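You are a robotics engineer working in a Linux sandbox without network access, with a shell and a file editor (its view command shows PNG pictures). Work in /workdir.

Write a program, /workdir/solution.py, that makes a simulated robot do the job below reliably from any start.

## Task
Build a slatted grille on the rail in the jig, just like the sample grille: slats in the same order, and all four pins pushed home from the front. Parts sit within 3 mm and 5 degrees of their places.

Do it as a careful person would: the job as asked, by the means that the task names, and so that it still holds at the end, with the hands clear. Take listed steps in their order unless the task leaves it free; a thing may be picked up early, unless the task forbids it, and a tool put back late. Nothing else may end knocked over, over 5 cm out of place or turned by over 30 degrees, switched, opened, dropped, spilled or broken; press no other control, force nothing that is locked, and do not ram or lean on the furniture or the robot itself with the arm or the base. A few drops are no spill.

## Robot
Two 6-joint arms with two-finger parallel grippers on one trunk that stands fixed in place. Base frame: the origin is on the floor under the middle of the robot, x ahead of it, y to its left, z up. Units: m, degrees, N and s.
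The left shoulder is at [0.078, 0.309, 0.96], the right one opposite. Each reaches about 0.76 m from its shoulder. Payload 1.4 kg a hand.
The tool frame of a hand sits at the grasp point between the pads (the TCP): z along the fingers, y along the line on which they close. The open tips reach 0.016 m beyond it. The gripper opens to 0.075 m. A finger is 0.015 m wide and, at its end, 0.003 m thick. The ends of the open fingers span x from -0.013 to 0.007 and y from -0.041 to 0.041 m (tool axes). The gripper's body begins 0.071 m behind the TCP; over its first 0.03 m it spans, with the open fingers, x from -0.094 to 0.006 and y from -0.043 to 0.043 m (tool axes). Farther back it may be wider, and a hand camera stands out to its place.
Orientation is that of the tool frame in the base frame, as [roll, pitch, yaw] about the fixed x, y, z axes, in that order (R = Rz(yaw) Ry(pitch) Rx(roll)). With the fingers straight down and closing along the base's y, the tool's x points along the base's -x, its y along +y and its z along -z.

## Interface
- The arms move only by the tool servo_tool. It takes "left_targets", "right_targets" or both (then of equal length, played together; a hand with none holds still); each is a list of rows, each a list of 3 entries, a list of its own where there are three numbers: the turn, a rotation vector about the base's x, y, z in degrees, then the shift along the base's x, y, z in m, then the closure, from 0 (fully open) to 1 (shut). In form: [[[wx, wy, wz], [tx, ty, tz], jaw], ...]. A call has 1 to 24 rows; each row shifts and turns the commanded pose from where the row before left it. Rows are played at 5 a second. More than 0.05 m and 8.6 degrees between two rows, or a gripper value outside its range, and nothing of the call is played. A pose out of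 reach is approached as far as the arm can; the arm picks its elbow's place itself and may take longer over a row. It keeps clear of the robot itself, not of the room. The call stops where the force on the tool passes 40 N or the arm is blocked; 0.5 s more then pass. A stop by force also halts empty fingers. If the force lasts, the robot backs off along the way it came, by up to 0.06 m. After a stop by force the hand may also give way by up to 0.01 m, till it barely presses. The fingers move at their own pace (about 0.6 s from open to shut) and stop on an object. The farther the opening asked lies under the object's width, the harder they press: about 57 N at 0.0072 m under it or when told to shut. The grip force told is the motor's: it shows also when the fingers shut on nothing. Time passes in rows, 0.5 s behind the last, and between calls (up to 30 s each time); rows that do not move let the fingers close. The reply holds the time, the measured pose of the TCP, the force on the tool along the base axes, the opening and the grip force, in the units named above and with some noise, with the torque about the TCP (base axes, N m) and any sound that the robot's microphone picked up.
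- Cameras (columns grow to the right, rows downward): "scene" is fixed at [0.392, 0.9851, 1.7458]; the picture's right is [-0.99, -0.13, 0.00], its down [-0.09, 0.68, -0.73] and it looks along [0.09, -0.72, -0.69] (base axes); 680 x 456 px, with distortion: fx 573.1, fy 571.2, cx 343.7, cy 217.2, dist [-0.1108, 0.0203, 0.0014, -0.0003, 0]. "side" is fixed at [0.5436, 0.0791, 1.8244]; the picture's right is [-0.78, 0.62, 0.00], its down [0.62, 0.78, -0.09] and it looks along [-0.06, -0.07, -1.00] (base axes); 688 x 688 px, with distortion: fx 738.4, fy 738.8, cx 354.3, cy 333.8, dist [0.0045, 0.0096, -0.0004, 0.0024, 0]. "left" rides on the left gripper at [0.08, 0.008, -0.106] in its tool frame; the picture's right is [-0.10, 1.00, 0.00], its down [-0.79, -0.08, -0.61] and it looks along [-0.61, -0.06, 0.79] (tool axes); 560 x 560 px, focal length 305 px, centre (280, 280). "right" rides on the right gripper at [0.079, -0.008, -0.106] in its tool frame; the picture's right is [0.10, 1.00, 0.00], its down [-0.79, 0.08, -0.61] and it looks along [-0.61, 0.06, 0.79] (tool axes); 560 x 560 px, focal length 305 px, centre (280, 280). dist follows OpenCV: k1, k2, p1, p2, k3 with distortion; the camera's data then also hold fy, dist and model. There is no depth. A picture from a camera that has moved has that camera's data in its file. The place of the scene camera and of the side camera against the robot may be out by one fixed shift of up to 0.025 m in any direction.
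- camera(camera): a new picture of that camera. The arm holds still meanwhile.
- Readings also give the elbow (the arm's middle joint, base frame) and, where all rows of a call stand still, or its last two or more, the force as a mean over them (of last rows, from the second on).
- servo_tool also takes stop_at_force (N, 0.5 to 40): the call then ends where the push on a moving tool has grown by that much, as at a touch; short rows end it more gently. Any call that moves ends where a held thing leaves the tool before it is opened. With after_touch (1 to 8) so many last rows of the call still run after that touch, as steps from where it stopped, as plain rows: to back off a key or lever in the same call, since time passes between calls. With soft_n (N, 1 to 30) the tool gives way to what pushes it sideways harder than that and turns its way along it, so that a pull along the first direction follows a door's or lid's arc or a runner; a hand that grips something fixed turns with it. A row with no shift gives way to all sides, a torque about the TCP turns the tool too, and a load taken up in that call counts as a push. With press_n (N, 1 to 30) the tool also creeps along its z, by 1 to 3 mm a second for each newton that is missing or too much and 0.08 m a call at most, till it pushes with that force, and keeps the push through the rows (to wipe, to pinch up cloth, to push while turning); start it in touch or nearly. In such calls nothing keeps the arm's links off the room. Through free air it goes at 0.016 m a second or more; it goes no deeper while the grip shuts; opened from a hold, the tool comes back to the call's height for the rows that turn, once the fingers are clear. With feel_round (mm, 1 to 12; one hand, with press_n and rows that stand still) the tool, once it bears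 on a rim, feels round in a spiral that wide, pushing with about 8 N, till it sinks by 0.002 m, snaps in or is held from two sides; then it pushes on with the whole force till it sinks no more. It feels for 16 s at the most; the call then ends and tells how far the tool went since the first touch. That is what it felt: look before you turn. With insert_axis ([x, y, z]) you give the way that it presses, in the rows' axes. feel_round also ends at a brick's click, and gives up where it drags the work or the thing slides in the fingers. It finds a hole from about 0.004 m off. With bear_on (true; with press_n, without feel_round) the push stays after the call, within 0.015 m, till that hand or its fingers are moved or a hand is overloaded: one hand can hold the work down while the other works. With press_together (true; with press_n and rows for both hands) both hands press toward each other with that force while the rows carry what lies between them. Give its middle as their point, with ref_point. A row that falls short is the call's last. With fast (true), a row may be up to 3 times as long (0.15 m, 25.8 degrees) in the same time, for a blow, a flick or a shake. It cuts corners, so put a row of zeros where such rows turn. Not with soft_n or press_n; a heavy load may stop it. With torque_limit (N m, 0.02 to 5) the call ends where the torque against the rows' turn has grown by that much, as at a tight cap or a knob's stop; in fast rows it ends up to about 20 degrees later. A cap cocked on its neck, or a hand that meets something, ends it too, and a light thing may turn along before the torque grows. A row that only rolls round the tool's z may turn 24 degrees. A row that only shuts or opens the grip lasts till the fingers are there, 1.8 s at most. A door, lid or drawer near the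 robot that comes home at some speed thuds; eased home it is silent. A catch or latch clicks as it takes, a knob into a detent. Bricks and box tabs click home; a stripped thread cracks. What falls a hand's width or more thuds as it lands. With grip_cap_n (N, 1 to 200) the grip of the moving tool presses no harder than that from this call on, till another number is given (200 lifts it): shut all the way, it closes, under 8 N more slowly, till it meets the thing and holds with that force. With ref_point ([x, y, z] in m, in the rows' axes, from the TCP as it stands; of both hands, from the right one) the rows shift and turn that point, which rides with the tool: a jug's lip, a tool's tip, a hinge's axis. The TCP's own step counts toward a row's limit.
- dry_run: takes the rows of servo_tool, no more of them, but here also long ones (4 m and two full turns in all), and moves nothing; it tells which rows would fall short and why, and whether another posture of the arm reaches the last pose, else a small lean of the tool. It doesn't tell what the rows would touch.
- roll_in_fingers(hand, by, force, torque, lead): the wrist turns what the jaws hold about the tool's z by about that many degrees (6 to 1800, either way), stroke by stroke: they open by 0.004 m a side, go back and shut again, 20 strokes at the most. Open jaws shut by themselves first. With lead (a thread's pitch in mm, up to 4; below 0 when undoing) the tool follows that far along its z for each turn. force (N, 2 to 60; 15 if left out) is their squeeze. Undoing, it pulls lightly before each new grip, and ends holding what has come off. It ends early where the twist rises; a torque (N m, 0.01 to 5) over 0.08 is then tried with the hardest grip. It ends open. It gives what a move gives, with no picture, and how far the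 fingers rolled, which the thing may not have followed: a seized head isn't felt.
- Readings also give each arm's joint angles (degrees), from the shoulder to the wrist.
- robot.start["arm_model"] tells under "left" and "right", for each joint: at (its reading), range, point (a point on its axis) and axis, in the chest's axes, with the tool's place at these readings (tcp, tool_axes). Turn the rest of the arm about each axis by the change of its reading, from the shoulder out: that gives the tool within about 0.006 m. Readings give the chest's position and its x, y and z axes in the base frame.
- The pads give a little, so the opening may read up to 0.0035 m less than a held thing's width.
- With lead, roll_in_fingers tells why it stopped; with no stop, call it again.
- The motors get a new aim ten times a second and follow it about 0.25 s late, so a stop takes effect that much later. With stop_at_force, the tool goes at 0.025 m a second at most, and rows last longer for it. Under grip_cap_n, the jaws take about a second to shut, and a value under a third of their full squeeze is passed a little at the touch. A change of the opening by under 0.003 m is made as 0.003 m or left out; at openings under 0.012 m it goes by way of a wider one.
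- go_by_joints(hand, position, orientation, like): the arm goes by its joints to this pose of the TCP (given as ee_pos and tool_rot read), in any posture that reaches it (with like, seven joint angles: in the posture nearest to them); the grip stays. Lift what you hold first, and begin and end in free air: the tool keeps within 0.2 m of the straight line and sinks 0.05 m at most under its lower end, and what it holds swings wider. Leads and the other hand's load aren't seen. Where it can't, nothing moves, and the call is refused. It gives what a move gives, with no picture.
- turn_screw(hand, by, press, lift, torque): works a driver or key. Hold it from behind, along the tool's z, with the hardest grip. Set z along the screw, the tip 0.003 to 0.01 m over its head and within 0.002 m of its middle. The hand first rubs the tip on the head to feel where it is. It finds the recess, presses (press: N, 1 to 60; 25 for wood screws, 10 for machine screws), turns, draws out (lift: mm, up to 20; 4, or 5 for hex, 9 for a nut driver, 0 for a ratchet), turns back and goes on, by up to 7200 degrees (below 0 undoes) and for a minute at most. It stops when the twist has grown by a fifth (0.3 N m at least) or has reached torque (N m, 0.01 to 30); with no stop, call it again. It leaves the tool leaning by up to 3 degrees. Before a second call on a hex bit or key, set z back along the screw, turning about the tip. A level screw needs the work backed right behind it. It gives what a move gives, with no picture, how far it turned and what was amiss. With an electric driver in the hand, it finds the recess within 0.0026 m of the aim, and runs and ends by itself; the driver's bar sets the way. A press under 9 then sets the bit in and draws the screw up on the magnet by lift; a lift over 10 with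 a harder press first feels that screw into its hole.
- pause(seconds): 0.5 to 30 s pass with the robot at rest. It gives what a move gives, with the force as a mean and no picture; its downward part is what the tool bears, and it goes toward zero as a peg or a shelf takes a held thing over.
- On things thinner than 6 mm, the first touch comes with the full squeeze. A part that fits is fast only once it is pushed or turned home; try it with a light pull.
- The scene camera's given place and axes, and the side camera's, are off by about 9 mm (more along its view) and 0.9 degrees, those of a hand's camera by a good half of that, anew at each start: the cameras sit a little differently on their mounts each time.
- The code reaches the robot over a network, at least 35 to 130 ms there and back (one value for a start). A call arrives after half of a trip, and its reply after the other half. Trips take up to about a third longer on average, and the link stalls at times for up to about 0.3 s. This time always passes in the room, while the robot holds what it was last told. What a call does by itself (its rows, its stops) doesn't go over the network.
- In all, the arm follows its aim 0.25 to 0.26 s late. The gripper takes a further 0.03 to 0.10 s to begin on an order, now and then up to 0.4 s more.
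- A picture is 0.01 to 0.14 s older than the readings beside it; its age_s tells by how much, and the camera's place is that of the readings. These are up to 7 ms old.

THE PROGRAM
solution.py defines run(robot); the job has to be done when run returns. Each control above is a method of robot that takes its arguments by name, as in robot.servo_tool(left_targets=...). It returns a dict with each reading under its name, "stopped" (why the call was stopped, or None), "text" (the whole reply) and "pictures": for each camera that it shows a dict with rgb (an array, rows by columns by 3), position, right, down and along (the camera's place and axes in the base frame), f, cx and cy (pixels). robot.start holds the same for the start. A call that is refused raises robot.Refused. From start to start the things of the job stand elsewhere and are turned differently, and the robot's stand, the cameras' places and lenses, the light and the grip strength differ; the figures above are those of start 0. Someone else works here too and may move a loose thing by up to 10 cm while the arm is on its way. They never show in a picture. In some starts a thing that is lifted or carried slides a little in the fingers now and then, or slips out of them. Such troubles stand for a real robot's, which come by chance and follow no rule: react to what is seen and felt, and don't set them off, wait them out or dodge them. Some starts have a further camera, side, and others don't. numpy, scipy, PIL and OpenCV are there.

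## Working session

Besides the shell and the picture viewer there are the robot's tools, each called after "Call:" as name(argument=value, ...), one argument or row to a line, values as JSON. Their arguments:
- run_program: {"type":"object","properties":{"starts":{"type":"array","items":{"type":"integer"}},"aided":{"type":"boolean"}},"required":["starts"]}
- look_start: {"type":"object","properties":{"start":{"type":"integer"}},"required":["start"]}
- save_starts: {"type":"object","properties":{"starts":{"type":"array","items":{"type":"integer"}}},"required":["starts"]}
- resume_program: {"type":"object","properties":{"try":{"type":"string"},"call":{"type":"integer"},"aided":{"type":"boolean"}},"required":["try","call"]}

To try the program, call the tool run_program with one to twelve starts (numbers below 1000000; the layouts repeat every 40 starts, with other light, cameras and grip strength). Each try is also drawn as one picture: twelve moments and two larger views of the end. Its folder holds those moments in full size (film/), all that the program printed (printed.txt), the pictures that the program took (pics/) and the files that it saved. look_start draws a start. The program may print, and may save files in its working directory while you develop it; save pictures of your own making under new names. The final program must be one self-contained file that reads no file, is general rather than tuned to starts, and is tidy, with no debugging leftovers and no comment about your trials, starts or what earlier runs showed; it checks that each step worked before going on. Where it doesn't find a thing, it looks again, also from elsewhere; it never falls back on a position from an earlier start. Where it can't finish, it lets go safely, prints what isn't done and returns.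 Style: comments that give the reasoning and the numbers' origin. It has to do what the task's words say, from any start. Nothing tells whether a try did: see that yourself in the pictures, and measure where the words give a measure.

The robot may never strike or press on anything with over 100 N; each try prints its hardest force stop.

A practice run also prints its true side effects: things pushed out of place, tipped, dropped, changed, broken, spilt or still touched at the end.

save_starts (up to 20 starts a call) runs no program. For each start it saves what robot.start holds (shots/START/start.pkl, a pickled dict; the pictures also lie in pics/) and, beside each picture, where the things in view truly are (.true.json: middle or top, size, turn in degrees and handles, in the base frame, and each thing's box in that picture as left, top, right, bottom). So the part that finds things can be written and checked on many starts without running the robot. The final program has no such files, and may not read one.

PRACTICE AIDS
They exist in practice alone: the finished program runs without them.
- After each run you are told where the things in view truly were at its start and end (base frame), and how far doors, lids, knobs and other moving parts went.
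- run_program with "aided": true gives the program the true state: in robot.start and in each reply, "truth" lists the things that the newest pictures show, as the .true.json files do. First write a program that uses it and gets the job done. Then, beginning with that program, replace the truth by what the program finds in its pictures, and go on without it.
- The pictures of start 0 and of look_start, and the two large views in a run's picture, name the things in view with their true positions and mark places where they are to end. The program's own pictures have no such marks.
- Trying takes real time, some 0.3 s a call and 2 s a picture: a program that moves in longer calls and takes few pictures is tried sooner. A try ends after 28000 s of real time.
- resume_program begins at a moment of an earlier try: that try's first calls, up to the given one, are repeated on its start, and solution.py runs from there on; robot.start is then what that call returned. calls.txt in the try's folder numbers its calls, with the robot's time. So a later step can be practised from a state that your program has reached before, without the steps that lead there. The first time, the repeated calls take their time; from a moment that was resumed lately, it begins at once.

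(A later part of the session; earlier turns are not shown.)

View /workdir/dev/a.png

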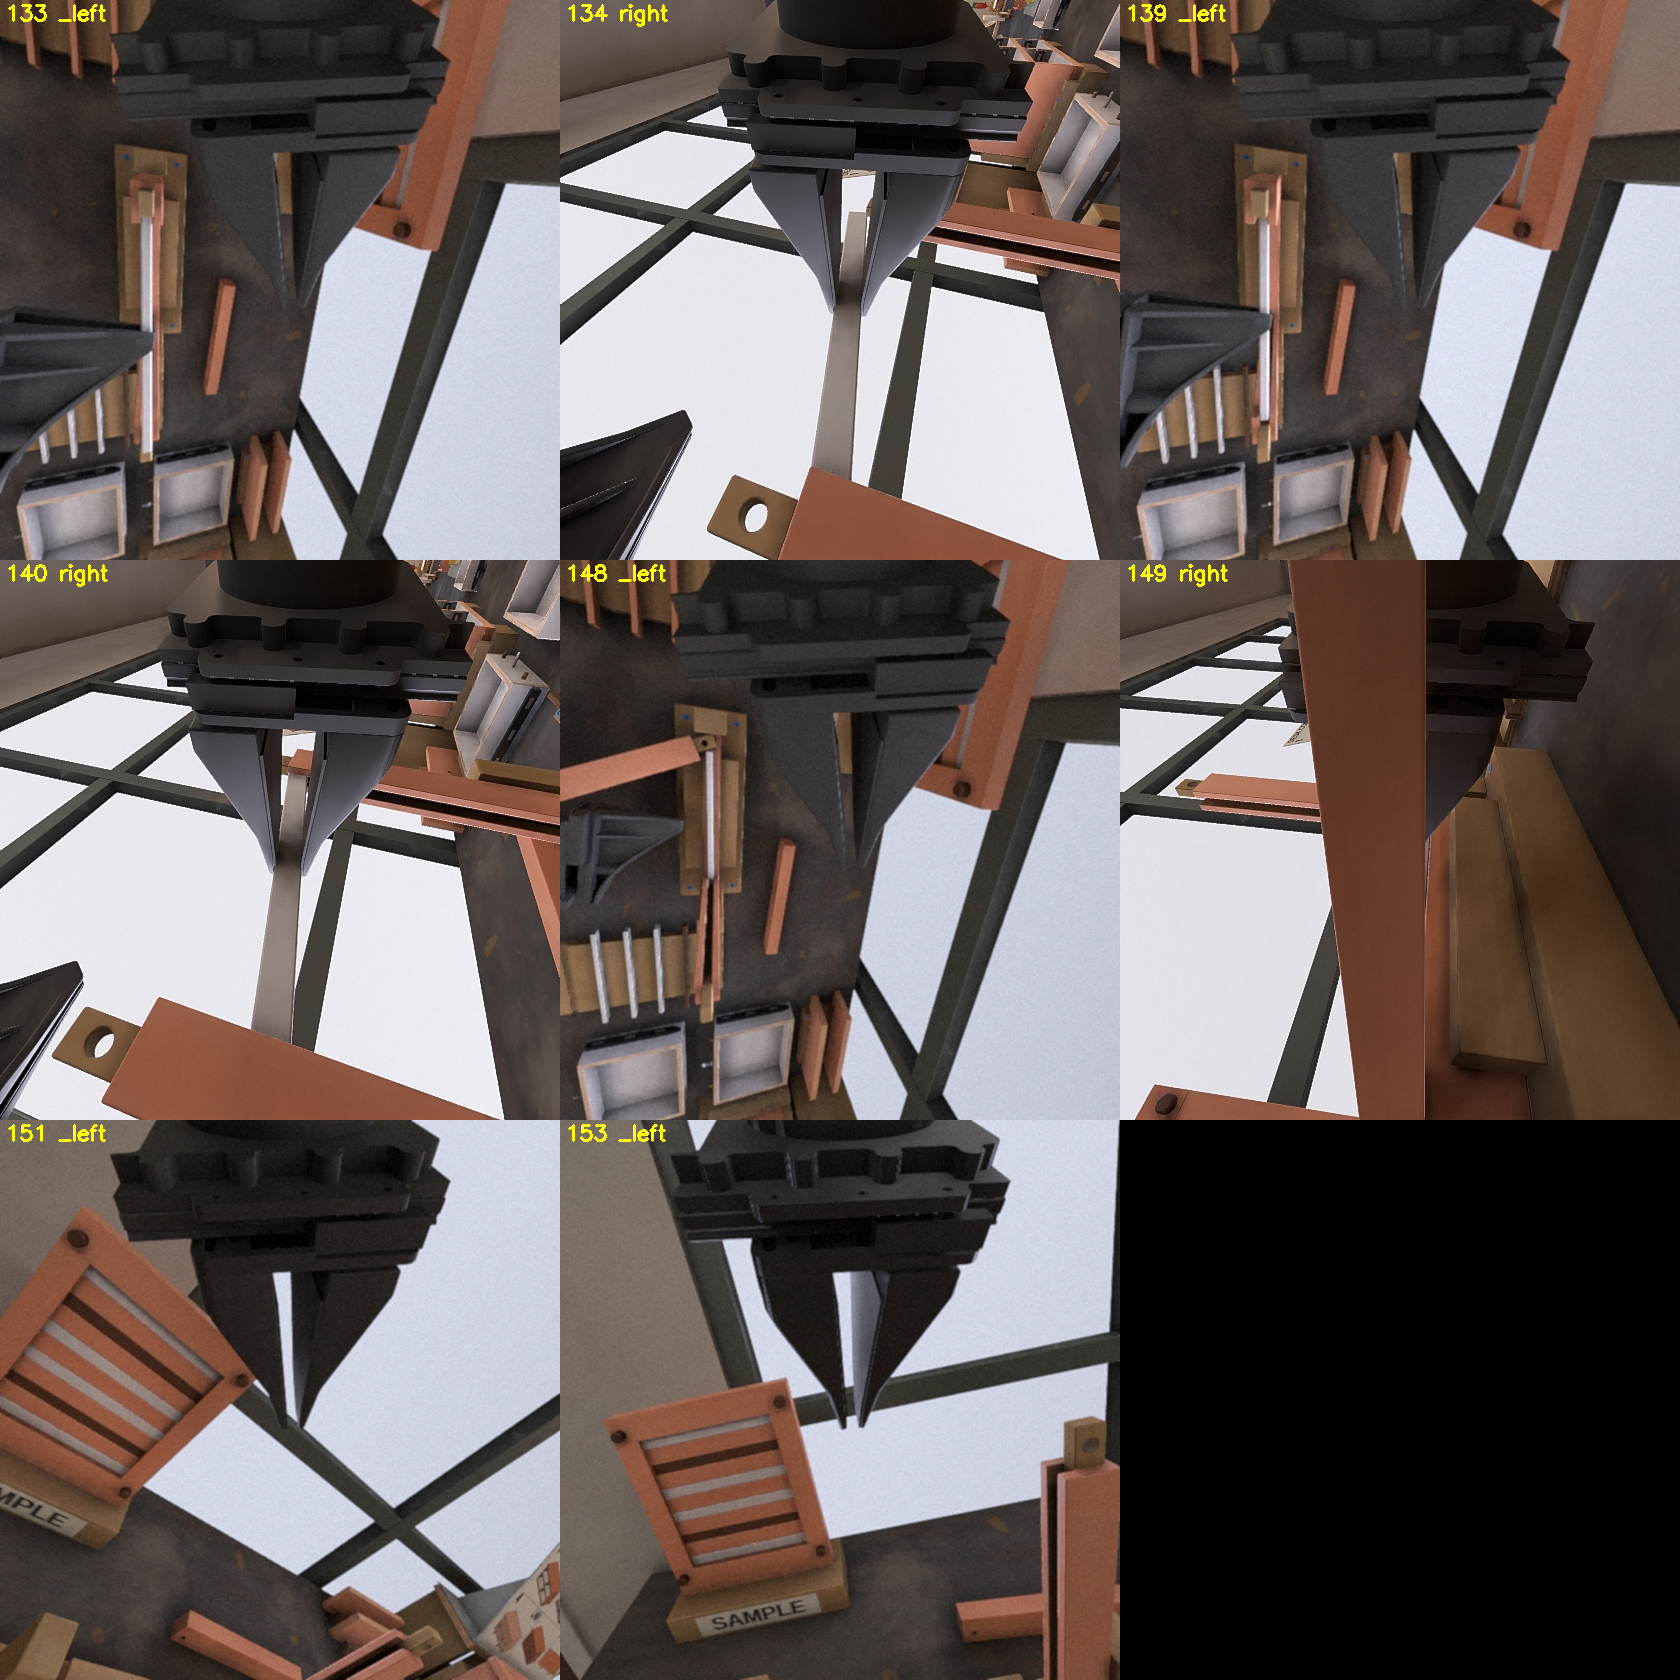

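```bash
cd /workdir && ./sm 030 | cut -c1-330; sed -n 139,150p runs/034_start230/calls.txt | cut -c1-200
```

```text
030_start120 st:2 st:3 wh:1,1 be:5,5 wa:1,1 be:1,1 wh:1,1 be:2,2 wh:2,1 be:1,2 wa:1,1 be:2,2 wh:3,1 to:4,3 pi:3,P pi:1,P pi:1,P,P pi:8,P,P,P,P pi:P pi:P pi: pi: | [991] real 2489 cpu 285 MB 267 began 01:14
030_start121 st:2 st:3 wh:1,1 be:1,2 wa:9,1 be:1,1 wh:4,1 be:1,1 wh:1,1 be:1,1 <559 walnut slat didn't go in persist>add>set_slat>seek> wa:24,6,1 be:1,1 wh:6,1 to:2,1 pi:1,P pi:1,P pi:1,P pi:5,P pi: pi: pi: pi: | [940] real 2422 cpu 281 MB 261 began 01:14
030_start122 st:1 st:1 <99 no way to pick up white slat bring>fetch>take_up>draw_near> <99 no way to pick up white slat bring>fetch>take_up>draw_near> <99 no way to pick up white slat bring>fetch>take_up>draw_near> <99 no way to pick up white slat bring>fetch>take_up>draw_near> <99 no way to pick up white slat bring>fetch>take_u
030_start123 st:2 st:4 wh:1,1 be:1,1 <197 no way to pick up walnut slat bring>fetch>take_up>draw_near> <197 no way to pick up walnut slat bring>fetch>take_up>draw_near> <197 no way to pick up walnut slat bring>fetch>take_up>draw_near> <197 no way to pick up walnut slat bring>fetch>take_up>draw_near> <197 no way to pick up walnut
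030_start125 st:1 st:1 wh:1,1 be:1,1 wa:1,1 be:1,1 wh:1,1 be:1,1 wh:1,1 be:1,1 wa:1,1 be:1,2 wh:1,1 <625 no way to pick up top rail bring>fetch>take_up>draw_near> <678 top rail stays out of reach set_rail>bring>fetch>take_up> to:D,D,D,D,9,17 pi:1,P pi:1,P pi:1,P,P <991 pin LOST leave>see_home>proud>lose> <1049 no way to pick up 
030_start126 <56 stile LOST take_up>pick>hover_over>lose> st:1 st:1 <158 white slat came out with hand persist>add>set_slat>leave> wh:1,1,1,1 <235 beech slat came out with hand persist>add>set_slat>leave> <264 beech slat came out with hand persist>add>set_slat>leave> be:1,1,1,1,1,1,P,P <338 no way to pick up walnut slat bring>fe
030_start127 st:2 st:1 wh:1,1 be:1,1 wa:1,1 be:1,1 wh:1,1 be:1,1 wh:1,1 be:1,1 wa:1,1 be:1,1 wh:1,1 to:4,9 pi:1,P pi:3,P pi:4,P pi:4,P pi: pi: pi: pi: | [869] real 2362 cpu 300 MB 272 began 01:14
030_start129 st:1 st:6 <171 left arm was stopped on its way leave>see_home>push>travel> <175 left arm was stopped on its way see_home>proud>view>travel> wh:1,1,P,P,P,P be:1,1,S,S <301 walnut slat came out with hand persist>add>set_slat>leave> <355 out of left arm's reach leave>let_go>glide>slide> <362 walnut slat LOST add>see_ho
030_start133 st:2 st:1 <153 white slat sticks persist>add>set_slat>sink> <186 white slat sticks persist>add>set_slat>sink> wh:1,1,S,S,1,1,S,S,1,1 be:2,1 wa:1,1 be:1,1 wh:1,1 be:1,1 wh:1,1 be:1,6 wa:1,1 be:1,1 wh:1,1 <713 right hand met something fetch>take_up>pick>reach> <755 top rail came out with hand persist>add>set_rail>leav
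030_start137 st:3 <76 stile LOST take_up>pick>hover_over>lose> st:1 <105 no way to pick up white slat bring>fetch>take_up>draw_near> <105 no way to pick up white slat bring>fetch>take_up>draw_near> <105 no way to pick up white slat bring>fetch>take_up>draw_near> <105 no way to pick up white slat bring>fetch>take_up>draw_near> <1
030_start142 st:3 <91 stile LOST bring>travel>play>lose> st:2 wh:2,5 <174 right arm was stopped on its way hover_over>make_way>park>travel> be:1,1 wa:1,1 be:1,1 wh:1,1 be:1,1 wh:3,1 be:2,1 wa:6,1 be:2,1 wh:1,1 <676 top rail LOST hand_over>travel>play>lose> to:D,6,1 pi:1,P pi:1,P pi:1,P pi:1,P pi: pi: pi: pi: | [917] real 2259 cp
030_start148 <50 jig, racks, pin block and sample were not all found persist>find_fixtures> st:1 st:4 wh:2,5 be:1,1 <253 no way to pick up walnut slat bring>fetch>take_up>draw_near> <253 no way to pick up walnut slat bring>fetch>take_up>draw_near> <253 no way to pick up walnut slat bring>fetch>take_up>draw_near> <253 no way to p
139 278.1 s camera
140 278.3 s camera
141 281.1 s servo_tool
142 286.0 s servo_tool
143 288.4 s servo_tool
144 289.4 s servo_tool
145 291.7 s servo_tool
146 293.7 s servo_tool
147 294.9 s servo_tool
148 295.0 s camera
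149 296.0 s camera
150 302.0 s servo_tool
```

```bash
cd /workdir && cat dev/dbg.py; ls exp; sed -n 150,256p src/30_arm.py
```

```text
# ---- development helpers
import pickle, time, os, traceback
np.set_printoptions(precision=4, suppress=True, linewidth=200)
_LOG = [None]; CALLS = [0]; _T0 = time.time()
def log(*a):
    if _LOG[0] is None: _LOG[0] = open('out.txt', 'w')
    print(f'[{CALLS[0]}]', *a, file=_LOG[0], flush=True)
def mmdeg(t): return np.r_[t[:3] / MM, t[3:] / DEG].round(1)
def log_move(r, arm, n):
    T = arm.read_pose(r)
    log(' mv', arm.name[0], n, f"t={r['time_s']:.0f}", 'err', ((T - arm.command)[:3, 3] / MM).round(1), 'J', ((arm.q - arm.angles(arm.command)) / DEG * 100).round().astype(int),
        'F', r[arm.name + '_wrist_force'], 'w', round(arm.width / MM, 1), r[arm.name + '_grasp_force'], r['stopped'] or '', [l[:150] for l in r['text'].splitlines() if not l.startswith(('time_s', 'left_', 'right_', 'chest')) and 'joints allow' not in l] or '')
def draw(shot, name):
    E, off, _, tr = shot.debug; sc = 2
    im = cv2.resize(np.ascontiguousarray(np.asarray(shot.raw, np.uint8)[:, :, ::-1]), None, fx=sc, fy=sc, interpolation=cv2.INTER_CUBIC)
    for u, t in zip(E.pixel + off[:, None] * E.across, tr):
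        cv2.circle(im, tuple(int(k) for k in np.clip(((u + .5) * sc - .5) * 16, -1e6, 1e6).round()), 14, (0, 255, 0) if t > .4 else (255, 0, 255), -1, cv2.LINE_AA, 4)
    cv2.imwrite(name, im[::-1, ::-1], [cv2.IMWRITE_JPEG_QUALITY, 80])
def log_shot(c, shot, fit):
    nm = lambda t: ''.join(w[:2] for w in t.kind.name.split()) if hasattr(t, 'kind') else 'F'
    new = shot.place(); ch = fit.change; fit.undo(); old = shot.place(); fit.apply(ch); F = pose([0, 0, .15])
    log(' pic', shot.arm.name[0], 'cam', mmdeg(twist_between(old @ F, new @ F)), ' '.join(f'{nm(t)}:{shot.agreement[t]:.2f}' for t in shot.seen if shot.seen[t] > 3))
    draw(shot, f'o{CALLS[0]:04d}.jpg'); __import__('gc').collect()
class Counted:
    def __init__(s, robot): s.robot = robot; s.start = robot.start; s.Refused = robot.Refused; s.rec = []
    def __getattr__(s, name):
        def call(**k):
            CALLS[0] += 1; r = getattr(s.robot, name)(**k)
            s.rec.append((CALLS[0], name, k, {a: ({n: {x: y for x, y in p.items() if x != 'rgb'} for n, p in b.items()} if a == 'pictures' else b) for a, b in r.items()}))
            if r.get('truth'): s.truth = r['truth']
            return r
        return call
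def checkpoint(c, tag):
    "what resume() needs; the parents are kept as numbers"
    M = c.belief.members; num = lambda m: None if m is None else M.index(m)
    st = [{k: (num(v) if k in ('parent', 'held') else v) for k, v in vars(m).items() if k not in ('belief', 'kind', 'shape')} for m in M]
    extra = {k: v for k, v in vars(c).items() if k in ('order', 'done')}
    pickle.dump((st, c.belief.cov, extra), open(f'cp{CALLS[0]}.pkl', 'wb')); log('CHECKPOINT', tag)
def resume(cls, robot, run, n):
    robot.start = pickle.load(open(f'/workdir/runs/{run}/rec.pkl', 'rb'))[0]; c = cls(robot)
    st, c.belief.cov, extra = pickle.load(open(f'/workdir/runs/{run}/cp{n}.pkl', 'rb')); M = c.belief.members
    for m, d in zip(M, st): vars(m).update({k: (None if v is None else M[v]) if k in ('parent', 'held') else v for k, v in d.items()})
    for a in c.arms: a.opening = float(a.opening)
    vars(c).update(extra); CALLS[0] = n
    for r in c.racks: r.shape = BARE_RACK
    c.fence_in(); return c
def dev(main):
    def run(robot):
        robot = Counted(robot)
        try: main(robot)
        except Exception: log(traceback.format_exc()); print(traceback.format_exc()[-120:])
        log('real', round(time.time() - _T0), 'cpu', round(time.process_time()), 'MB', __import__('resource').getrusage(0).ru_maxrss // 1000, 'began', time.strftime('%H:%M', time.gmtime(_T0)))
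        pickle.dump((robot.start, robot.rec), open('rec.pkl', 'wb'))
    return run
def check(c, truth):
    "compare with the true places (after removing the common shift)"
    D = []
    for t in truth:
        k = [b for b in c.bodies() if b.kind.name.split()[-1] == t['name'].split()[-1] and ('slat' not in t['name'] or b.kind.name == t['name'])]
        D.append(min([b.place()[:3, 3] - t['centre'] for b in k] or [np.ones(3)], key=norm))
    D = np.array(D)[:, :2]; m = np.median(D, 0)
    return (m / MM).round(1), [(t['name'], (d / MM).round()) for t, d in zip(truth, D - m) if norm(d) > 6 * MM]
def pins(c): return [(t['centre'], t.get('tilt')) for t in getattr(c.robot, '__dict__', {}).get('truth', []) if 'pin' in t['name'] or 'top' in t['name']]
base.py
e2.py
e3.py
far.py
s1.py
stiles.py
t2.py
t3.py
t4.py
t5.py
t6.py
        torque[..., 4] = -0.5 * np.sin(pitch) * np.sin(yaw)
        torque[..., 3] = np.cos(pitch) * (1.07 + 0.5 * np.cos(yaw)) + 0.23 * np.sin(pitch)
        torque[..., 2] = torque[..., 3] + 5.1 * np.cos(lift + elbow)
        torque[..., 1] = torque[..., 2] + 8.2 * np.cos(lift)
        factors[..., self.FLOP, :] = np.tanh(torque / 0.1)
        return factors

    def error(self, q):
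        return np.sum(self.factors(q) * self.state[:5], -2)

    def build(self):
        return nudged(self.root, self.state[self.ROOT]), self.lengths

    def frames(self, q):
        return chain(*self.build(), q + self.error(q))

    def place(self, q=None):
        """The tool's true pose."""
        return self.frames(self.q if q is None else q)[-1] @ self.flange

    def aim(self):
        """The true pose that the tool was last sent to."""
        return self.place(self.angles(self.command) + self.droop - self.lean)

    def leaning(self, point, force):
        """How far the commands must lie beyond the joints for a force at a point."""
        frames = self.frames(self.q)
        levers = point - np.array(frames)[:, :3, 3]
        return np.sum(self.axes(frames) * np.cross(levers, force), 1) / self.STIFFNESS

    def solve(self, tool):
        """The angles for true pose(s) of the tool; see room() for whether they can be reached."""
        q = true = unchain(*self.build(), tool @ inv(self.flange))
        for _ in range(3):
            q = true - self.error(q)
        return q

    def room(self, q):
        """The least angle left to a joint's end, by the readings or in truth."""
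        true = q + self.error(q)
        return np.minimum(np.minimum(q, true) - self.low, self.high - np.maximum(q, true)).min(-1)

    def lens(self):
        """The camera's true pose in the tool frame."""
        return nudged(self.mount, self.state[self.MOUNT]) @ pose(self.state[self.JITTER, :3])

    def derivative(self, size):
        """The tool's twist by each unknown of the belief."""
        frames = self.frames(self.q)
        back = inv(frames[-1] @ self.flange)
        frames = [back @ T for T in frames]
        axes = self.axes(frames)
        joints = np.c_[np.cross([T[:3, 3] for T in frames], axes), axes].T
        own = np.zeros((6,) + self.state.shape)
        own[:, :5] = joints[:, None] * self.factors(self.q)
        own[:, self.ROOT] = adjoint(back @ self.build()[0])
        full = np.zeros((6, size))
        full[:, self.index] = own
        return full

    corrected = staticmethod(np.add)

    def take(self, reply):
        self.moved_to(self.read_pose(reply))
        self.width = reply[self.name + "_gripper_width"]

    def take_picture(self, data):
        """The camera's place is a newer reading than the last reply's. But the replies are off it by a
        fixed shift and turn in the base frame, which the mount took in at the first pose; those are fitted."""
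        read, last = camera_pose(data) @ inv(self.mount), self.as_read(self.q)
        effect = read[:3, :3] @ self.first[:3, :3].T - np.eye(3)
        self.sums = self.sums + effect.T @ np.c_[effect, (read - last)[:3, 3], rotvec(read[:3, :3] @ last[:3, :3].T)]
        shift, turn = np.transpose(effect @ np.linalg.solve(self.sums[:, :3], self.sums[:, 3:]))
        self.moved_to(pose(read[:3, 3] - shift, rot(-turn) @ read[:3, :3]))

    def moved_to(self, read):
        """Takes a new reading. What the error table doesn't model fades with the way gone."""
        q = self.angles(read)
        way = np.abs(q - self.q).max() / DEG
        for row, keep in ((self.WANDER, np.exp(-way / 40)), (self.PLAY, np.exp(-way)), (self.JITTER, 0)):
            self.state[row] *= keep
            self.belief.loosen(self.index[row], np.diag((1 - keep ** 2) * self.SPREAD[row] ** 2), keep)
        self.q = q

    def shapes(self, q, width):
        """From the fingers back to the upper arm."""
        frames = self.frames(q)
        return hand_shapes(frames[-1] @ self.flange, width) \
            + [(WRIST, frames[3]), (FOREARM, frames[2]), (UPPER_ARM, frames[1])]

    def clearance(self, space, q, enough, width=None):
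        """The arm's least gap to a space and to its own upper arm. Without a width for the
        fingers, the hand is taken as it is, with what it holds."""
        *shapes, (_, upper) = self.shapes(q, self.width if width is None else width)
        tool = shapes[2][1]
        if width is None and self.held:
            shapes.append((self.held.shape, tool @ self.held.state))
        return space.clearance(shapes, min(enough, UPPER_ARM.solids[0].distance(LENS.corners, inv(upper) @ tool)))


def hand_shapes(tool, width):
    return [(FINGERS[side], tool @ pose(Y * side * width / 2)) for side in (1, -1)] \
        + [(PALM, tool), (LENS, tool)]


def camera_pose(data):
    return from_axes(data["position"], [data["right"], data["down"], data["along"]])
```

```bash
cd /workdir && cat dev/raw.py; ls runs/034_start230/pics | sed -n 1,6p; grep -n "^\[\(8[0-9]\|9[0-9]\|1[0-3][0-9]\)\]" runs/030_start126/out.txt | grep -v "settle" | sed -e 's/J \[[^]]*\]//' -e 's/cam \[[^]]*\]//' -e 's/ \(whsl\|besl\|wasl\|tora\|ra\|pi\|pibl\|sagr\|F\):[0-9.]*//g' -e 's/  */ /g' | cut -d: -f2- | cut -c1-130 | head -70
```

```text
"raw.py run call... : the raw pictures of these calls, side by side"
import sys,glob,os,pickle,cv2,numpy as np
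d='/workdir/runs/'+sys.argv[1]; rec=pickle.load(open(d+'/rec.pkl','rb'))[1]
F=sorted((f for f in glob.glob(d+'/pics/*.png') if '/000_' not in f),key=lambda f:int(os.path.basename(f).split('_')[0]))
files=dict(zip([r[0] for r in rec if r[1]=='camera'][::-1],F[::-1])); ims=[]
for n in map(int,sys.argv[2:]):
    im=np.ascontiguousarray(cv2.imread(files[n])[::-1,::-1]); cv2.putText(im,f'{n} {files[n][-9:-4]}',(5,20),0,.7,(0,255,255),2); ims.append(im)
c=3 if len(ims)>4 else 2 if len(ims)!=3 else 3
while len(ims)%c: ims.append(ims[0]*0)
cv2.imwrite('/workdir/dev/a.png',np.vstack([np.hstack(ims[i:i+c]) for i in range(0,len(ims),c)]))
000_left.json
000_left.png
000_right.json
000_right.png
000_scene.json
000_scene.png
[80] pic r ji:0.92 st:0.94
[80] pic l ji:0.93 st:0.85
[80] SEEN [ 0. 0. -7.4]
[81] mv r 3 t=167 err [-1.6 -0.3 -2.7] F [-4.4, -8.2, 1.7] w 25.1 58.2 
[82] mv r 9 t=169 err [-1.9 -0.5 -6.2] F [-0.7, -1.3, -0.4] w 25.1 58.3 
[82] SINK 1 [[-0.1, -0.7, -0.3]]
[83] mv r 1 t=170 err [-1.7 -0.3 -6.4] F [0.1, 0.1, -1.5] w 41.3 0.0 
[84] mv r 6 t=172 err [-0.1 0.1 -6.4] F [2.2, 3.3, -1.6] w 41.3 0.0 
[85] mv r 1 t=173 err [-0. -0.5 -5.4] F [1.0, 2.1, -0.9] w 0.0 30.4 
[86] pic l ji:0.90 st:0.93
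[87] pic r ji:0.90 st:0.86
[87] PROUD stile 0.91 [[-0.0, -0.2, 0.1]]
[87] SET stile
[87] CHECKPOINT part
[87] PICK stile left 2.6 [-5.1 20. -0. 69.3 69.3 69.3] [-36. -34. 60. 63. 1. 45.]
[88] mv r 23 t=181 err [ 1. -0.3 -0.5] F [2.1, 0.6, 1.7] w 0.0 30.5 
[89] mv l 20 t=186 err [ 0.1 -1.1 2.4] F [-3.0, 0.7, -0.1] w 42.4 0.1 
[90] pic l ji:0.94 st:0.96
[91] mv l 14 t=190 err [-0.2 -1. 1.7] F [4.3, -3.8, -0.9] w 42.4 0.0 
[92] mv l 1 t=191 err [ 0.3 -0.8 1.4] F [0.3, -1.4, 0.9] w 25.4 57.9 
[93] mv l 7 t=193 err [-2.1 1.5 -7. ] F [0.2, -1.0, -1.9] w 25.4 57.8 
[94] pic l ji:0.97 st:0.92
[95] mv l 19 t=200 err [ 0.2 1.5 -1.6] F [-0.5, 0.9, 2.0] w 25.4 58.1 
[95] view right cost 7.3
[96] mv r 13 t=204 err [-0.8 -2.1 2.7] F [-4.0, -0.3, 0.1] w 5.9 0.1 
[98] pic l ji:1.00 st:0.84 st:0.96
[98] pic r ji:0.94 st:0.89 st:0.94
[99] mv l 12 t=208 err [-0.7 1.2 -4.1] F [-0.2, -1.1, -0.6] w 25.4 58.3 
[100] mv l 9 t=210 err [-1.5 1.2 -6. ] F [0.6, 1.1, 0.7] w 25.4 57.5 
[101] mv l 9 t=212 err [-1.7 0.3 -5.2] F [-2.0, 2.8, -1.7] w 25.4 58.7 
[102] mv l 14 t=216 err [ 2.4 -3.9 9.3] F [4.2, -3.1, -1.6] w 25.4 57.8 
[102] PECK 0 [0. 0. 0.] [0. 0. 0.] [-1.8 0.4 -9.8]
[103] mv l 3 t=217 err [-0.2 0.2 -3.6] F [2.7, -3.2, -1.2] w 25.4 58.1 
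[105] pic l ji:0.74 st:0.92
[105] pic r ji:0.95 st:0.92 st:0.97
[105] SEEN [ 0.5 0.4 -11.1]
[106] mv l 2 t=219 err [-0.9 1.6 -3.7] F [-2.6, 1.5, 1.7] w 25.4 57.8 
[107] mv l 9 t=221 err [-1.1 1.4 -3.7] F [-2.0, 2.6, 1.6] w 25.4 57.8 
[107] SINK 1 [[0.7, 0.3, 1.7]]
[108] mv l 1 t=223 err [-1.2 1.7 -3.6] F [0.1, -0.5, -0.3] w 41.3 0.1 
[109] mv l 6 t=225 err [ 1.3 -0. -6.4] F [1.3, -0.8, 0.1] w 41.3 0.0 
[110] mv l 1 t=226 err [ 0.5 0.8 -6.5] F [0.2, -1.0, -0.6] w 0.0 29.8 
[111] pic l ji:0.84 st:0.01 st:0.84
[112] SURPRISE 0.64 [0.77 0.77 0.77 0.77 0.77]
[112] pic r ji:0.78 st:0.20 st:0.96
[112] PROUD stile 0.91 [[8.1, -0.8, 0.5]]
[112] view left cost 0.9
[113] mv l 15 t=234 err [0.5 1.7 3.8] F [-1.4, 3.5, 2.9] w 5.9 0.1 
[114] pic l st:0.90
[114] PROUD stile 0.9 [[-0.3, -0.6, -1.1]]
[114] SET stile
[114] CHECKPOINT part
[114] PICK white slat left 2.0 [ 0.4 49.5 14.6 110.4 110.4 -29.6] [-56. -35. 60. 37. -15. 32.]
[115] mv r 13 t=238 err [1.7 1.4 0.2] F [3.9, -1.4, 3.1] w 5.9 0.0 
[116] mv l 16 t=242 err [ 1.4 -1.3 0.5] F [-5.3, 9.5, 0.5] w 21.9 0.1 
[117] pic l 
[118] mv l 13 t=246 err [-0.9 -1.5 -0.1] F [-1.1, 0.7, 1.1] w 21.9 0.1 
[119] mv l 9 t=248 err [-1.6 -2.4 -0.6] F [-0.2, 0.6, 0.3] w 21.9 0.1 
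[120] mv l 1 t=249 err [-1.6 -1.8 0.1] F [-1.8, 2.1, 0.3] w 4.6 57.7 
[121] mv l 7 t=251 err [-3.2 0.8 -8.5] F [0.6, 0.2, -2.0] w 4.6 57.4 
[122] pic l 
[122] PASS 4.9 [0.42 0.05 0.79] [-0.8 0.5 -0.2] [ 1. -0.2 0. ] 1 [-18. -60. 119. -9. -42. -6.] [ 40. -53. 114. -27. -3. 74.]
[123] mv l 11 t=257 err [-1.5 0.1 -5.6] F [1.8, -0.7, -1.9] w 4.6 58.3 
[124] mv r 16 t=261 err [-0.4 0.8 1.3] F [-0.1, -3.6, 4.7] w 28.9 0.0 
[125] mv r 9 t=263 err [-1.3 -0.4 -1.4] F [-0.3, 0.1, 0.0] w 28.9 0.1 
[126] mv r 9 t=265 err [-1.4 0.1 -1.3] F [0.4, -1.2, 2.0] w 28.9 0.0 
[128] pic l ji:0.88
[128] pic r ji:0.80 st:0.07 st:1.00
[129] mv r 13 t=270 err [-1.1 -0.7 -1.5] F [-0.1, -0.3, -0.1] w 28.9 0.0 
[130] mv r 1 t=272 err [-1.3 -0.7 -1.8] F [0.6, -0.6, 0.3] w 11.9 58.0 
```

```bash
cd /workdir && ./sm 033 | cut -c1-420 | sed -e 's/ \(wh\|be\|wa\):1,1//g' ; sed -e 's/J \[[^]]*\]//' -e 's/cam \[[^]]*\]//' -e 's/ \(whsl\|besl\|wasl\|tora\|ra\|pi\|pibl\|sagr\|F\):[0-9.]*//g' -e 's/  */ /g' runs/030_start129/out.txt | grep -v settle | awk -F'[][]' '$2>=104 && $2<=134' | cut -c1-120
```

```text
033_start126 st:1 st:1 wh:2,2 wh:5,1 be:2,4 wa:18,5 be:10,1 wh:5,1 <816 top rail didn't go in advance>add>set_rail>seek> <888 top rail didn't go in advance>add>set_rail>seek> <965 top rail didn't go in advance>add>set_rail>seek> <1039 top rail didn't go in advance>add>set_rail>seek> <1121 top rail didn't go in advance>add>set_rail>seek> to:5,24,10,24,4,24,12,24,7,24,7,9 pi:1,P pi:1,
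033_start129 st:1 st:6 be:2,1 wa:3,4 wh:3,1 be:2,1 wh:6,1 be:2,1 wa:3,9 wh:4,1 to:6,1 pi:1,P pi:1,P pi:2,P,P pi:2,P,P pi: pi: pi: pi: | [956] real 2768 cpu 310 MB 276 began 03:52
033_start137 st:2 st:3 be:2,10 be:5,2 be:5,1 to:D,3,2 pi:1,P pi:1,P pi:5,P <952 out of left arm's reach thread>lead>glide>slide> pi:2,2,P pi: pi: pi: pi: | [1004] real 3124 cpu 359 MB 351 began 03:51
033_start148 st:2 st:3 be:13,2 <342 walnut slat didn't go in advance>add>set_slat>seek> <397 walnut slat didn't go in advance>add>set_slat>seek> wa:24,24,5,2 be:2,1 wh:1,2 be:2,1 wh:4,1 <741 beech slat didn't go in advance>add>set_slat>seek> <750 stile LOST bring>undisturbed>proud>lose> <848 left arm was stopped on its way find_parts>search>view>travel> <849 left arm was stopped on its way find_again>search>vi
033_start163 st:4 st:3 wh:3,3 be:5,1 wh:3,1 wh:9,9 be:5,1 wa:1,4 be:3,1 wh:9,6 to:4,19 <929 pin didn't go in advance>add>set_pin>thread> pi:10,8,P pi:1,P pi:4,P pi:2,P pi: pi: pi: pi: | [1203] real 3891 cpu 380 MB 452 began 03:52
033_start174 <42 stile LOST take_up>pick>hover_over>lose> st:1 st:1 wh:1,5 be:5,1 be:2,2 be:2,1 be:5,1 to:D,D,5,1 pi:1,P pi:1,P pi:2,P pi:2,P pi: pi: pi: pi: | [1011] real 2678 cpu 290 MB 277 began 03:52
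033_start175 st:1 st:1 wh:1,2 wa:6,2 wh:1,2 wa:1,2 wh:1,3 to:3,1 pi:1,P pi:1,P pi:2,P,P pi:3,P pi: pi:P pi: pi: | [946] real 2731 cpu 330 MB 340 began 03:52
033_start176 st:2 st:1 wh:3,1 be:2,1 wh:4,3 wh:2,6 wa:1,3 be:2,4 to:D,D,1,6 <785 pin LOST fetch>take_up>pick>lose> pi:3,P pi:1,P pi:2,P pi:9,P pi: pi: pi: pi: | [1099] real 3114 cpu 319 MB 350 began 03:52
033_start178 st:2 st:1 wa:2,1 be:2,1 to:7,4 pi:1,P pi:1,P pi:2,P pi:2,P pi: pi: pi: pi: | [941] real 2616 cpu 261 MB 269 began 03:51
033_start179 st:1 st:1 wa:1,5 be:2,1 wh:1,3 <682 top rail LOST fetch>take_up>pick>lose> to:9,4 pi:1,P pi:1,P pi:2,P pi:2,P pi: pi: pi: pi: | [922] real 2746 cpu 330 MB 285 began 03:52
033_start181 st:1 <93 stile LOST take_up>pick>hover_over>lose> st:1 <182 left hand met something fetch>take_up>pick>reach> wa:4,1 wh:1,2 wh:4,4 wa:3,1 be:5,1 <724 top rail LOST park>travel>play>lose> to:6,19 pi:1,P pi:1,P pi:2,P pi:8,P pi: pi: pi: pi: | [1037] real 3107 cpu 357 MB 457 began 03:52
033_start184 st:1 st:1 <339 beech slat didn't go in advance>add>set_slat>seek> be:24,2,5 wh:1,5 be:2,1 be:5,2 to:1,3 <894 pin didn't go in advance>add>set_pin>thread> pi:10,2,P pi:1,P pi:2,P pi:4,P pi: pi: pi: pi: | [1098] real 3333 cpu 414 MB 418 began 03:51
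[105] pic l ji:0.80 st:0.97
[105] pic r ji:0.86 st:0.88
[105] SEEN [-0.3 0.6 -9.2]
[106] mv l 3 t=228 err [0.8 1.5 0. ] F [0.1, 1.7, -0.4] w 25.3 58.7 
[107] mv l 9 t=230 err [-0.1 2. -4.9] F [-1.4, 2.8, -0.3] w 25.3 58.6 
[107] SINK 1 [[1.1, 0.2, -0.3]]
[108] mv l 1 t=231 err [ 0.1 1.9 -4.6] F [1.1, -0.9, 0.2] w 41.3 0.1 
[109] mv l 6 t=233 err [ 1.2 0.5 -5.1] F [1.8, -2.1, -1.3] w 41.3 0.2 
[110] mv l 1 t=234 err [ 1.3 1.1 -4.2] F [1.1, -1.2, -1.5] w 0.0 31.0 
[111] pic l ji:0.75 st:0.21 st:0.99
[112] pic r ji:0.84 st:0.92
[112] PROUD stile 0.93 [[-0.4, 0.2, 0.2]]
[112] SET stile
[112] CHECKPOINT part
[112] PICK white slat right 0.7 [ 0.2 45. 12.8 127.3 -127.3 0. ] [ 27. -64. 111. 38. 0. -59.]
[113] mv l 19 t=241 err [ 1.6 0.4 -1. ] F [3.8, -0.7, 4.7] w 0.0 30.5 
[114] mv r 18 t=246 err [-1.4 0.9 -2.1] F [2.3, 0.4, -1.1] w 22.0 0.0 
[115] pic r ji:0.82
[116] mv r 13 t=249 err [0.2 0.9 0.1] F [0.3, 0.1, 0.4] w 22.0 0.0 
[117] mv r 1 t=250 err [-0.8 0.1 -0. ] F [0.5, 0.2, 0.4] w 5.0 59.0 
[118] mv r 7 t=252 err [-1.5 0.5 -3.5] F [0.4, 0.3, -2.4] w 5.0 59.1 
[119] pic r ji:0.88
[119] PASS 11.2 [0.39 0.12 0.79] [-0.9 0.3 -0.3] [1. 0. 0.] 0 [ 64. -48. 109. -26. -6. -100.] [-11. -50. 89. 45. -43. 10
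[120] mv r 20 t=259 err [1.9 0.2 3.3] F [0.5, -0.4, 2.5] w 5.0 59.3 
[121] mv l 11 t=262 err [-1.1 1.3 0.3] F [-0.4, 0.2, 1.2] w 29.0 0.0 
[122] mv l 9 t=264 err [-1.4 0.2 -1.1] F [0.6, -0.1, -0.5] w 29.0 0.1 
[124] pic r 
[124] pic l ji:0.85
[125] mv l 13 t=268 err [-0.7 0.1 -0.9] F [0.3, 0.5, -0.2] w 29.0 0.1 
[126] mv l 1 t=270 err [-0.5 0.4 -1. ] F [0.1, -0.1, -0.6] w 12.0 58.9 
[127] mv r 1 t=270 err [1.5 0.2 3.1] F [-0.5, 0.0, 0.5] w 21.0 0.0 
[128] mv r 6 t=272 err [ 2. -0.2 -3.3] F [0.6, 2.5, -2.3] w 21.0 0.0 
[130] pic l ji:0.93
[130] pic r 
[131] mv r 23 t=279 err [ 2. 0.3 -0.5] F [0.6, 0.0, -0.4] w 21.0 0.1 
[132] mv l 24 t=285 err [-3.1 -1.3 -3.1] F [-6.2, 3.8, -1.9] w 12.0 59.0 
[133] mv l 12 t=288 err [-0.5 2. 2.1] F [0.0, 1.6, 3.3] w 12.0 59.0 
[133] view right cost 7.5
[134] mv r 14 t=292 err [-1.4 -1.9 0.3] F [-5.5, -1.1, -4.4] w 5.7 0.0 
```

```bash
cd /workdir && ./lg 034_start229 110 | awk -F'[][]' '($2>=185 && $2<=246) || ($2>=450 && $2<=517)' | grep -v PECK | cut -c1-70 | paste - - | head -40; ./py dev/raw.py 034_start212 166 167 202 203
```

```text
[190]   AIM [ 0.3 -4.3  6.7] [ 0.4 -4.1  6.8]	[194]   SEEN [ 0.8 -0.2 -0.7] [ 1.  -0.4 -0.4]
[198]   SEEN [-1.7  0.6 -0.5] [-1.7 -0.3 -0.2]	[202]   SEEN [ 1.4  1.8 -0.6] [ 1.4  1.1 -0.7]
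[206]   SEEN [-1.2  1.  -0.8] [-1.2 -0.2 -0.9]	[210]   SEEN [-2.3  0.9 -0.6] [-2.3 -0.4 -0.3]
[214]   SEEN [ 1.5  1.  -0.5] [ 1.5  0.8 -0.6]	[218]   SEEN [-0.1  1.4 -0.6] [-0.7  0.8 -0.6]
[222]   SEEN [ 0.7  0.2 -0.7] [ 0.4 -0.6 -0.7]	[226]   SEEN [ 1.7  0.2 -0.7] [ 2.3 -0.6 -0.6]
[230]   SEEN [-3.1  0.5 -0.6] [-3.5  0.5 -0.3]	[234]   SEEN [ 2.  -0.4 -0.4] [ 1.7 -0.7 -1. ]
[238]   SEEN [-0.1  0.2 -0.4] [-0.3  0.5 -0.2]	[242]   SEEN [-1.7 -0.6 -0.9] [-2.3 -0.9 -0.4]
[246]   SEEN [ 2.1 -0.5 -0.8] [ 1.9 -0.8 -0.5]	[246] TROUBLE the white slat didn't go in advance>add>set_slat>seek
[455]   AIM [-1.5 -4.6  6.2] [-1.5 -4.4  6.5]	[459]   SEEN [ -0.4   1.  -11.5] [ -1.   -0.8 -11.7]
[465]   SEEN [-1.3  1.   0.1] [-1.   1.4  0.1]	[465]    pivot [-1.5 -0.3 -0.9]
[469]   SEEN [-0.4 -0.7  0.3] [-0.1  0.   0.3]	[469]    pivot [-1.4 -0.5 -0.6]
[473]   SEEN [-1.6 -1.3  0.5] [-0.5 -1.1  0.5]	[473]    pivot [-2.7 -0.8  0.1]
[477]   SEEN [-0.9 -0.2  0.1] [-0.2  0.2  0. ]	[477]    pivot [-1.4 -0.7 -1. ]
[481]   SEEN [-1.6 -1.   0.3] [-0.5 -0.6  0.3]	[481]    pivot [-1.4 -0.5  1.1]
[485]   SEEN [-0.  -0.7  0.3] [ 0.4 -0.   0.3]	[485]    pivot [-1.  -0.5 -1.4]
[489]   SEEN [-0.2 -1.5  0.3] [ 0.3 -1.1  0.3]	[489]    pivot [-1.5 -1.1 -0.7]
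[493]   SEEN [-1.  -1.1  0.5] [-0.7 -0.5  0.6]	[493]    pivot [-1.2 -0.5  0.1]
[497]   SEEN [ 0.4 -2.4  0.4] [ 0.6 -1.9  0.4]	[497]    pivot [-0.9 -2.3  0.8]
[501]   SEEN [-1.2 -0.5  0.1] [-0.6 -0.4  0.2]	[501]    pivot [-0.2 -2.2 -0.2]
[505]   SEEN [ 0.2 -0.4  0.1] [ 0.5 -0.2  0.1]	[505]    pivot [-1.  -2.  -0.4]
[509]   SEEN [ 0.1 -0.5 -0. ] [ 0.5 -0.2  0.1]	[509]    pivot [-0.2 -2.1 -0.6]
[513]   SEEN [-1.3 -0.6  0. ] [-0.5 -0.2  0. ]	[513]    pivot [-0.4 -2.1 -0.5]
[517]   SEEN [-0.  -0.8 -0.2] [ 0.3 -0.5 -0. ]	[517]    pivot [-0.1 -2.   0.8]
[517] TROUBLE the white slat didn't go in advance>add>set_slat>seek	
```

View /workdir/dev/a.png

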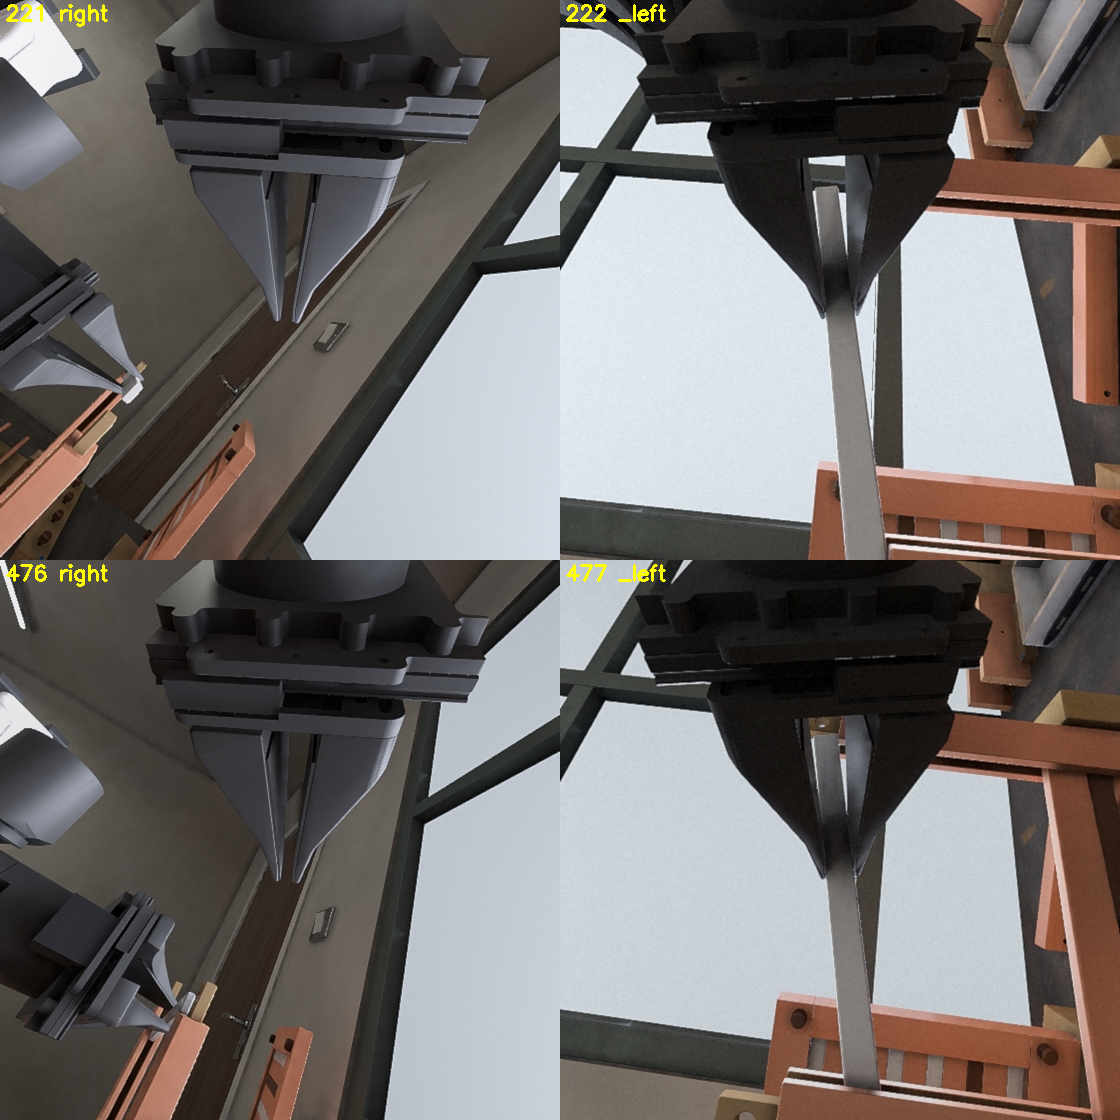

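```bash
cd /workdir && ./rg 034_start229 186 194 170 | grep -v settle; ./py dev/raw.py 034_start229 221 222 476 477
```

```text
[186] mv l 5 t=386 err [0.6 1.6 2.6] F [0.7, -0.6, 3.4] w 12.0 52.3 
[187] mv l 9 t=389 err [-0.6 0.9 -2.3] F [-4.9, 5.0, -0.1] w 12.0 51.7 
[188] mv l 9 t=391 err [-1.6 0.1 -1.6] F [-0.8, 1.2, -4.0] w 12.0 51.9 
[190] pic l cam [ 0.5 -0.2 0.3 0. 0.1 -0. ] ji:1.00 st:1.00 st:0.98 tora:1.00 whsl:0.98
[190] pic r cam [-0.3 -0.5 -0.4 0.1 -0. 0. ] ji:1.00 st:0.98 st:0.97 besl:1.00 besl:0.81 whsl:1.00 pi:0.97 pi:0.99 pi:0.98 pi:0.99
[190] AIM [ 0.3 -4.3 6.7] [ 0.4 -4.1 6.8]
[191] mv l 16 t=396 err [ 0.4 -0.8 10.5] F [0.0, -1.0, 1.8] w 12.0 51.9 
[191] PECK 0 [0. 0. 0.] [0. 0. 0.] [ 0.7 -0.5 -1.5]
[192] mv l 3 t=397 err [-0.3 -0. 0. ] F [-0.2, 0.6, 0.2] w 12.0 51.9 
[194] pic l cam [ 0.4 -0.9 0.2 0.1 0. 0. ] ji:0.99 st:0.99 st:0.99 tora:1.00 whsl:0.97
[194] pic r cam [-0.1 -0.2 0. 0. -0. 0. ] ji:0.98 st:0.92 st:0.97 besl:1.00 besl:0.81 whsl:0.87 pi:0.95 pi:0.98 pi:0.88 pi:1.00
[194] SEEN [ 0.8 -0.2 -0.7] [ 1. -0.4 -0.4]
```

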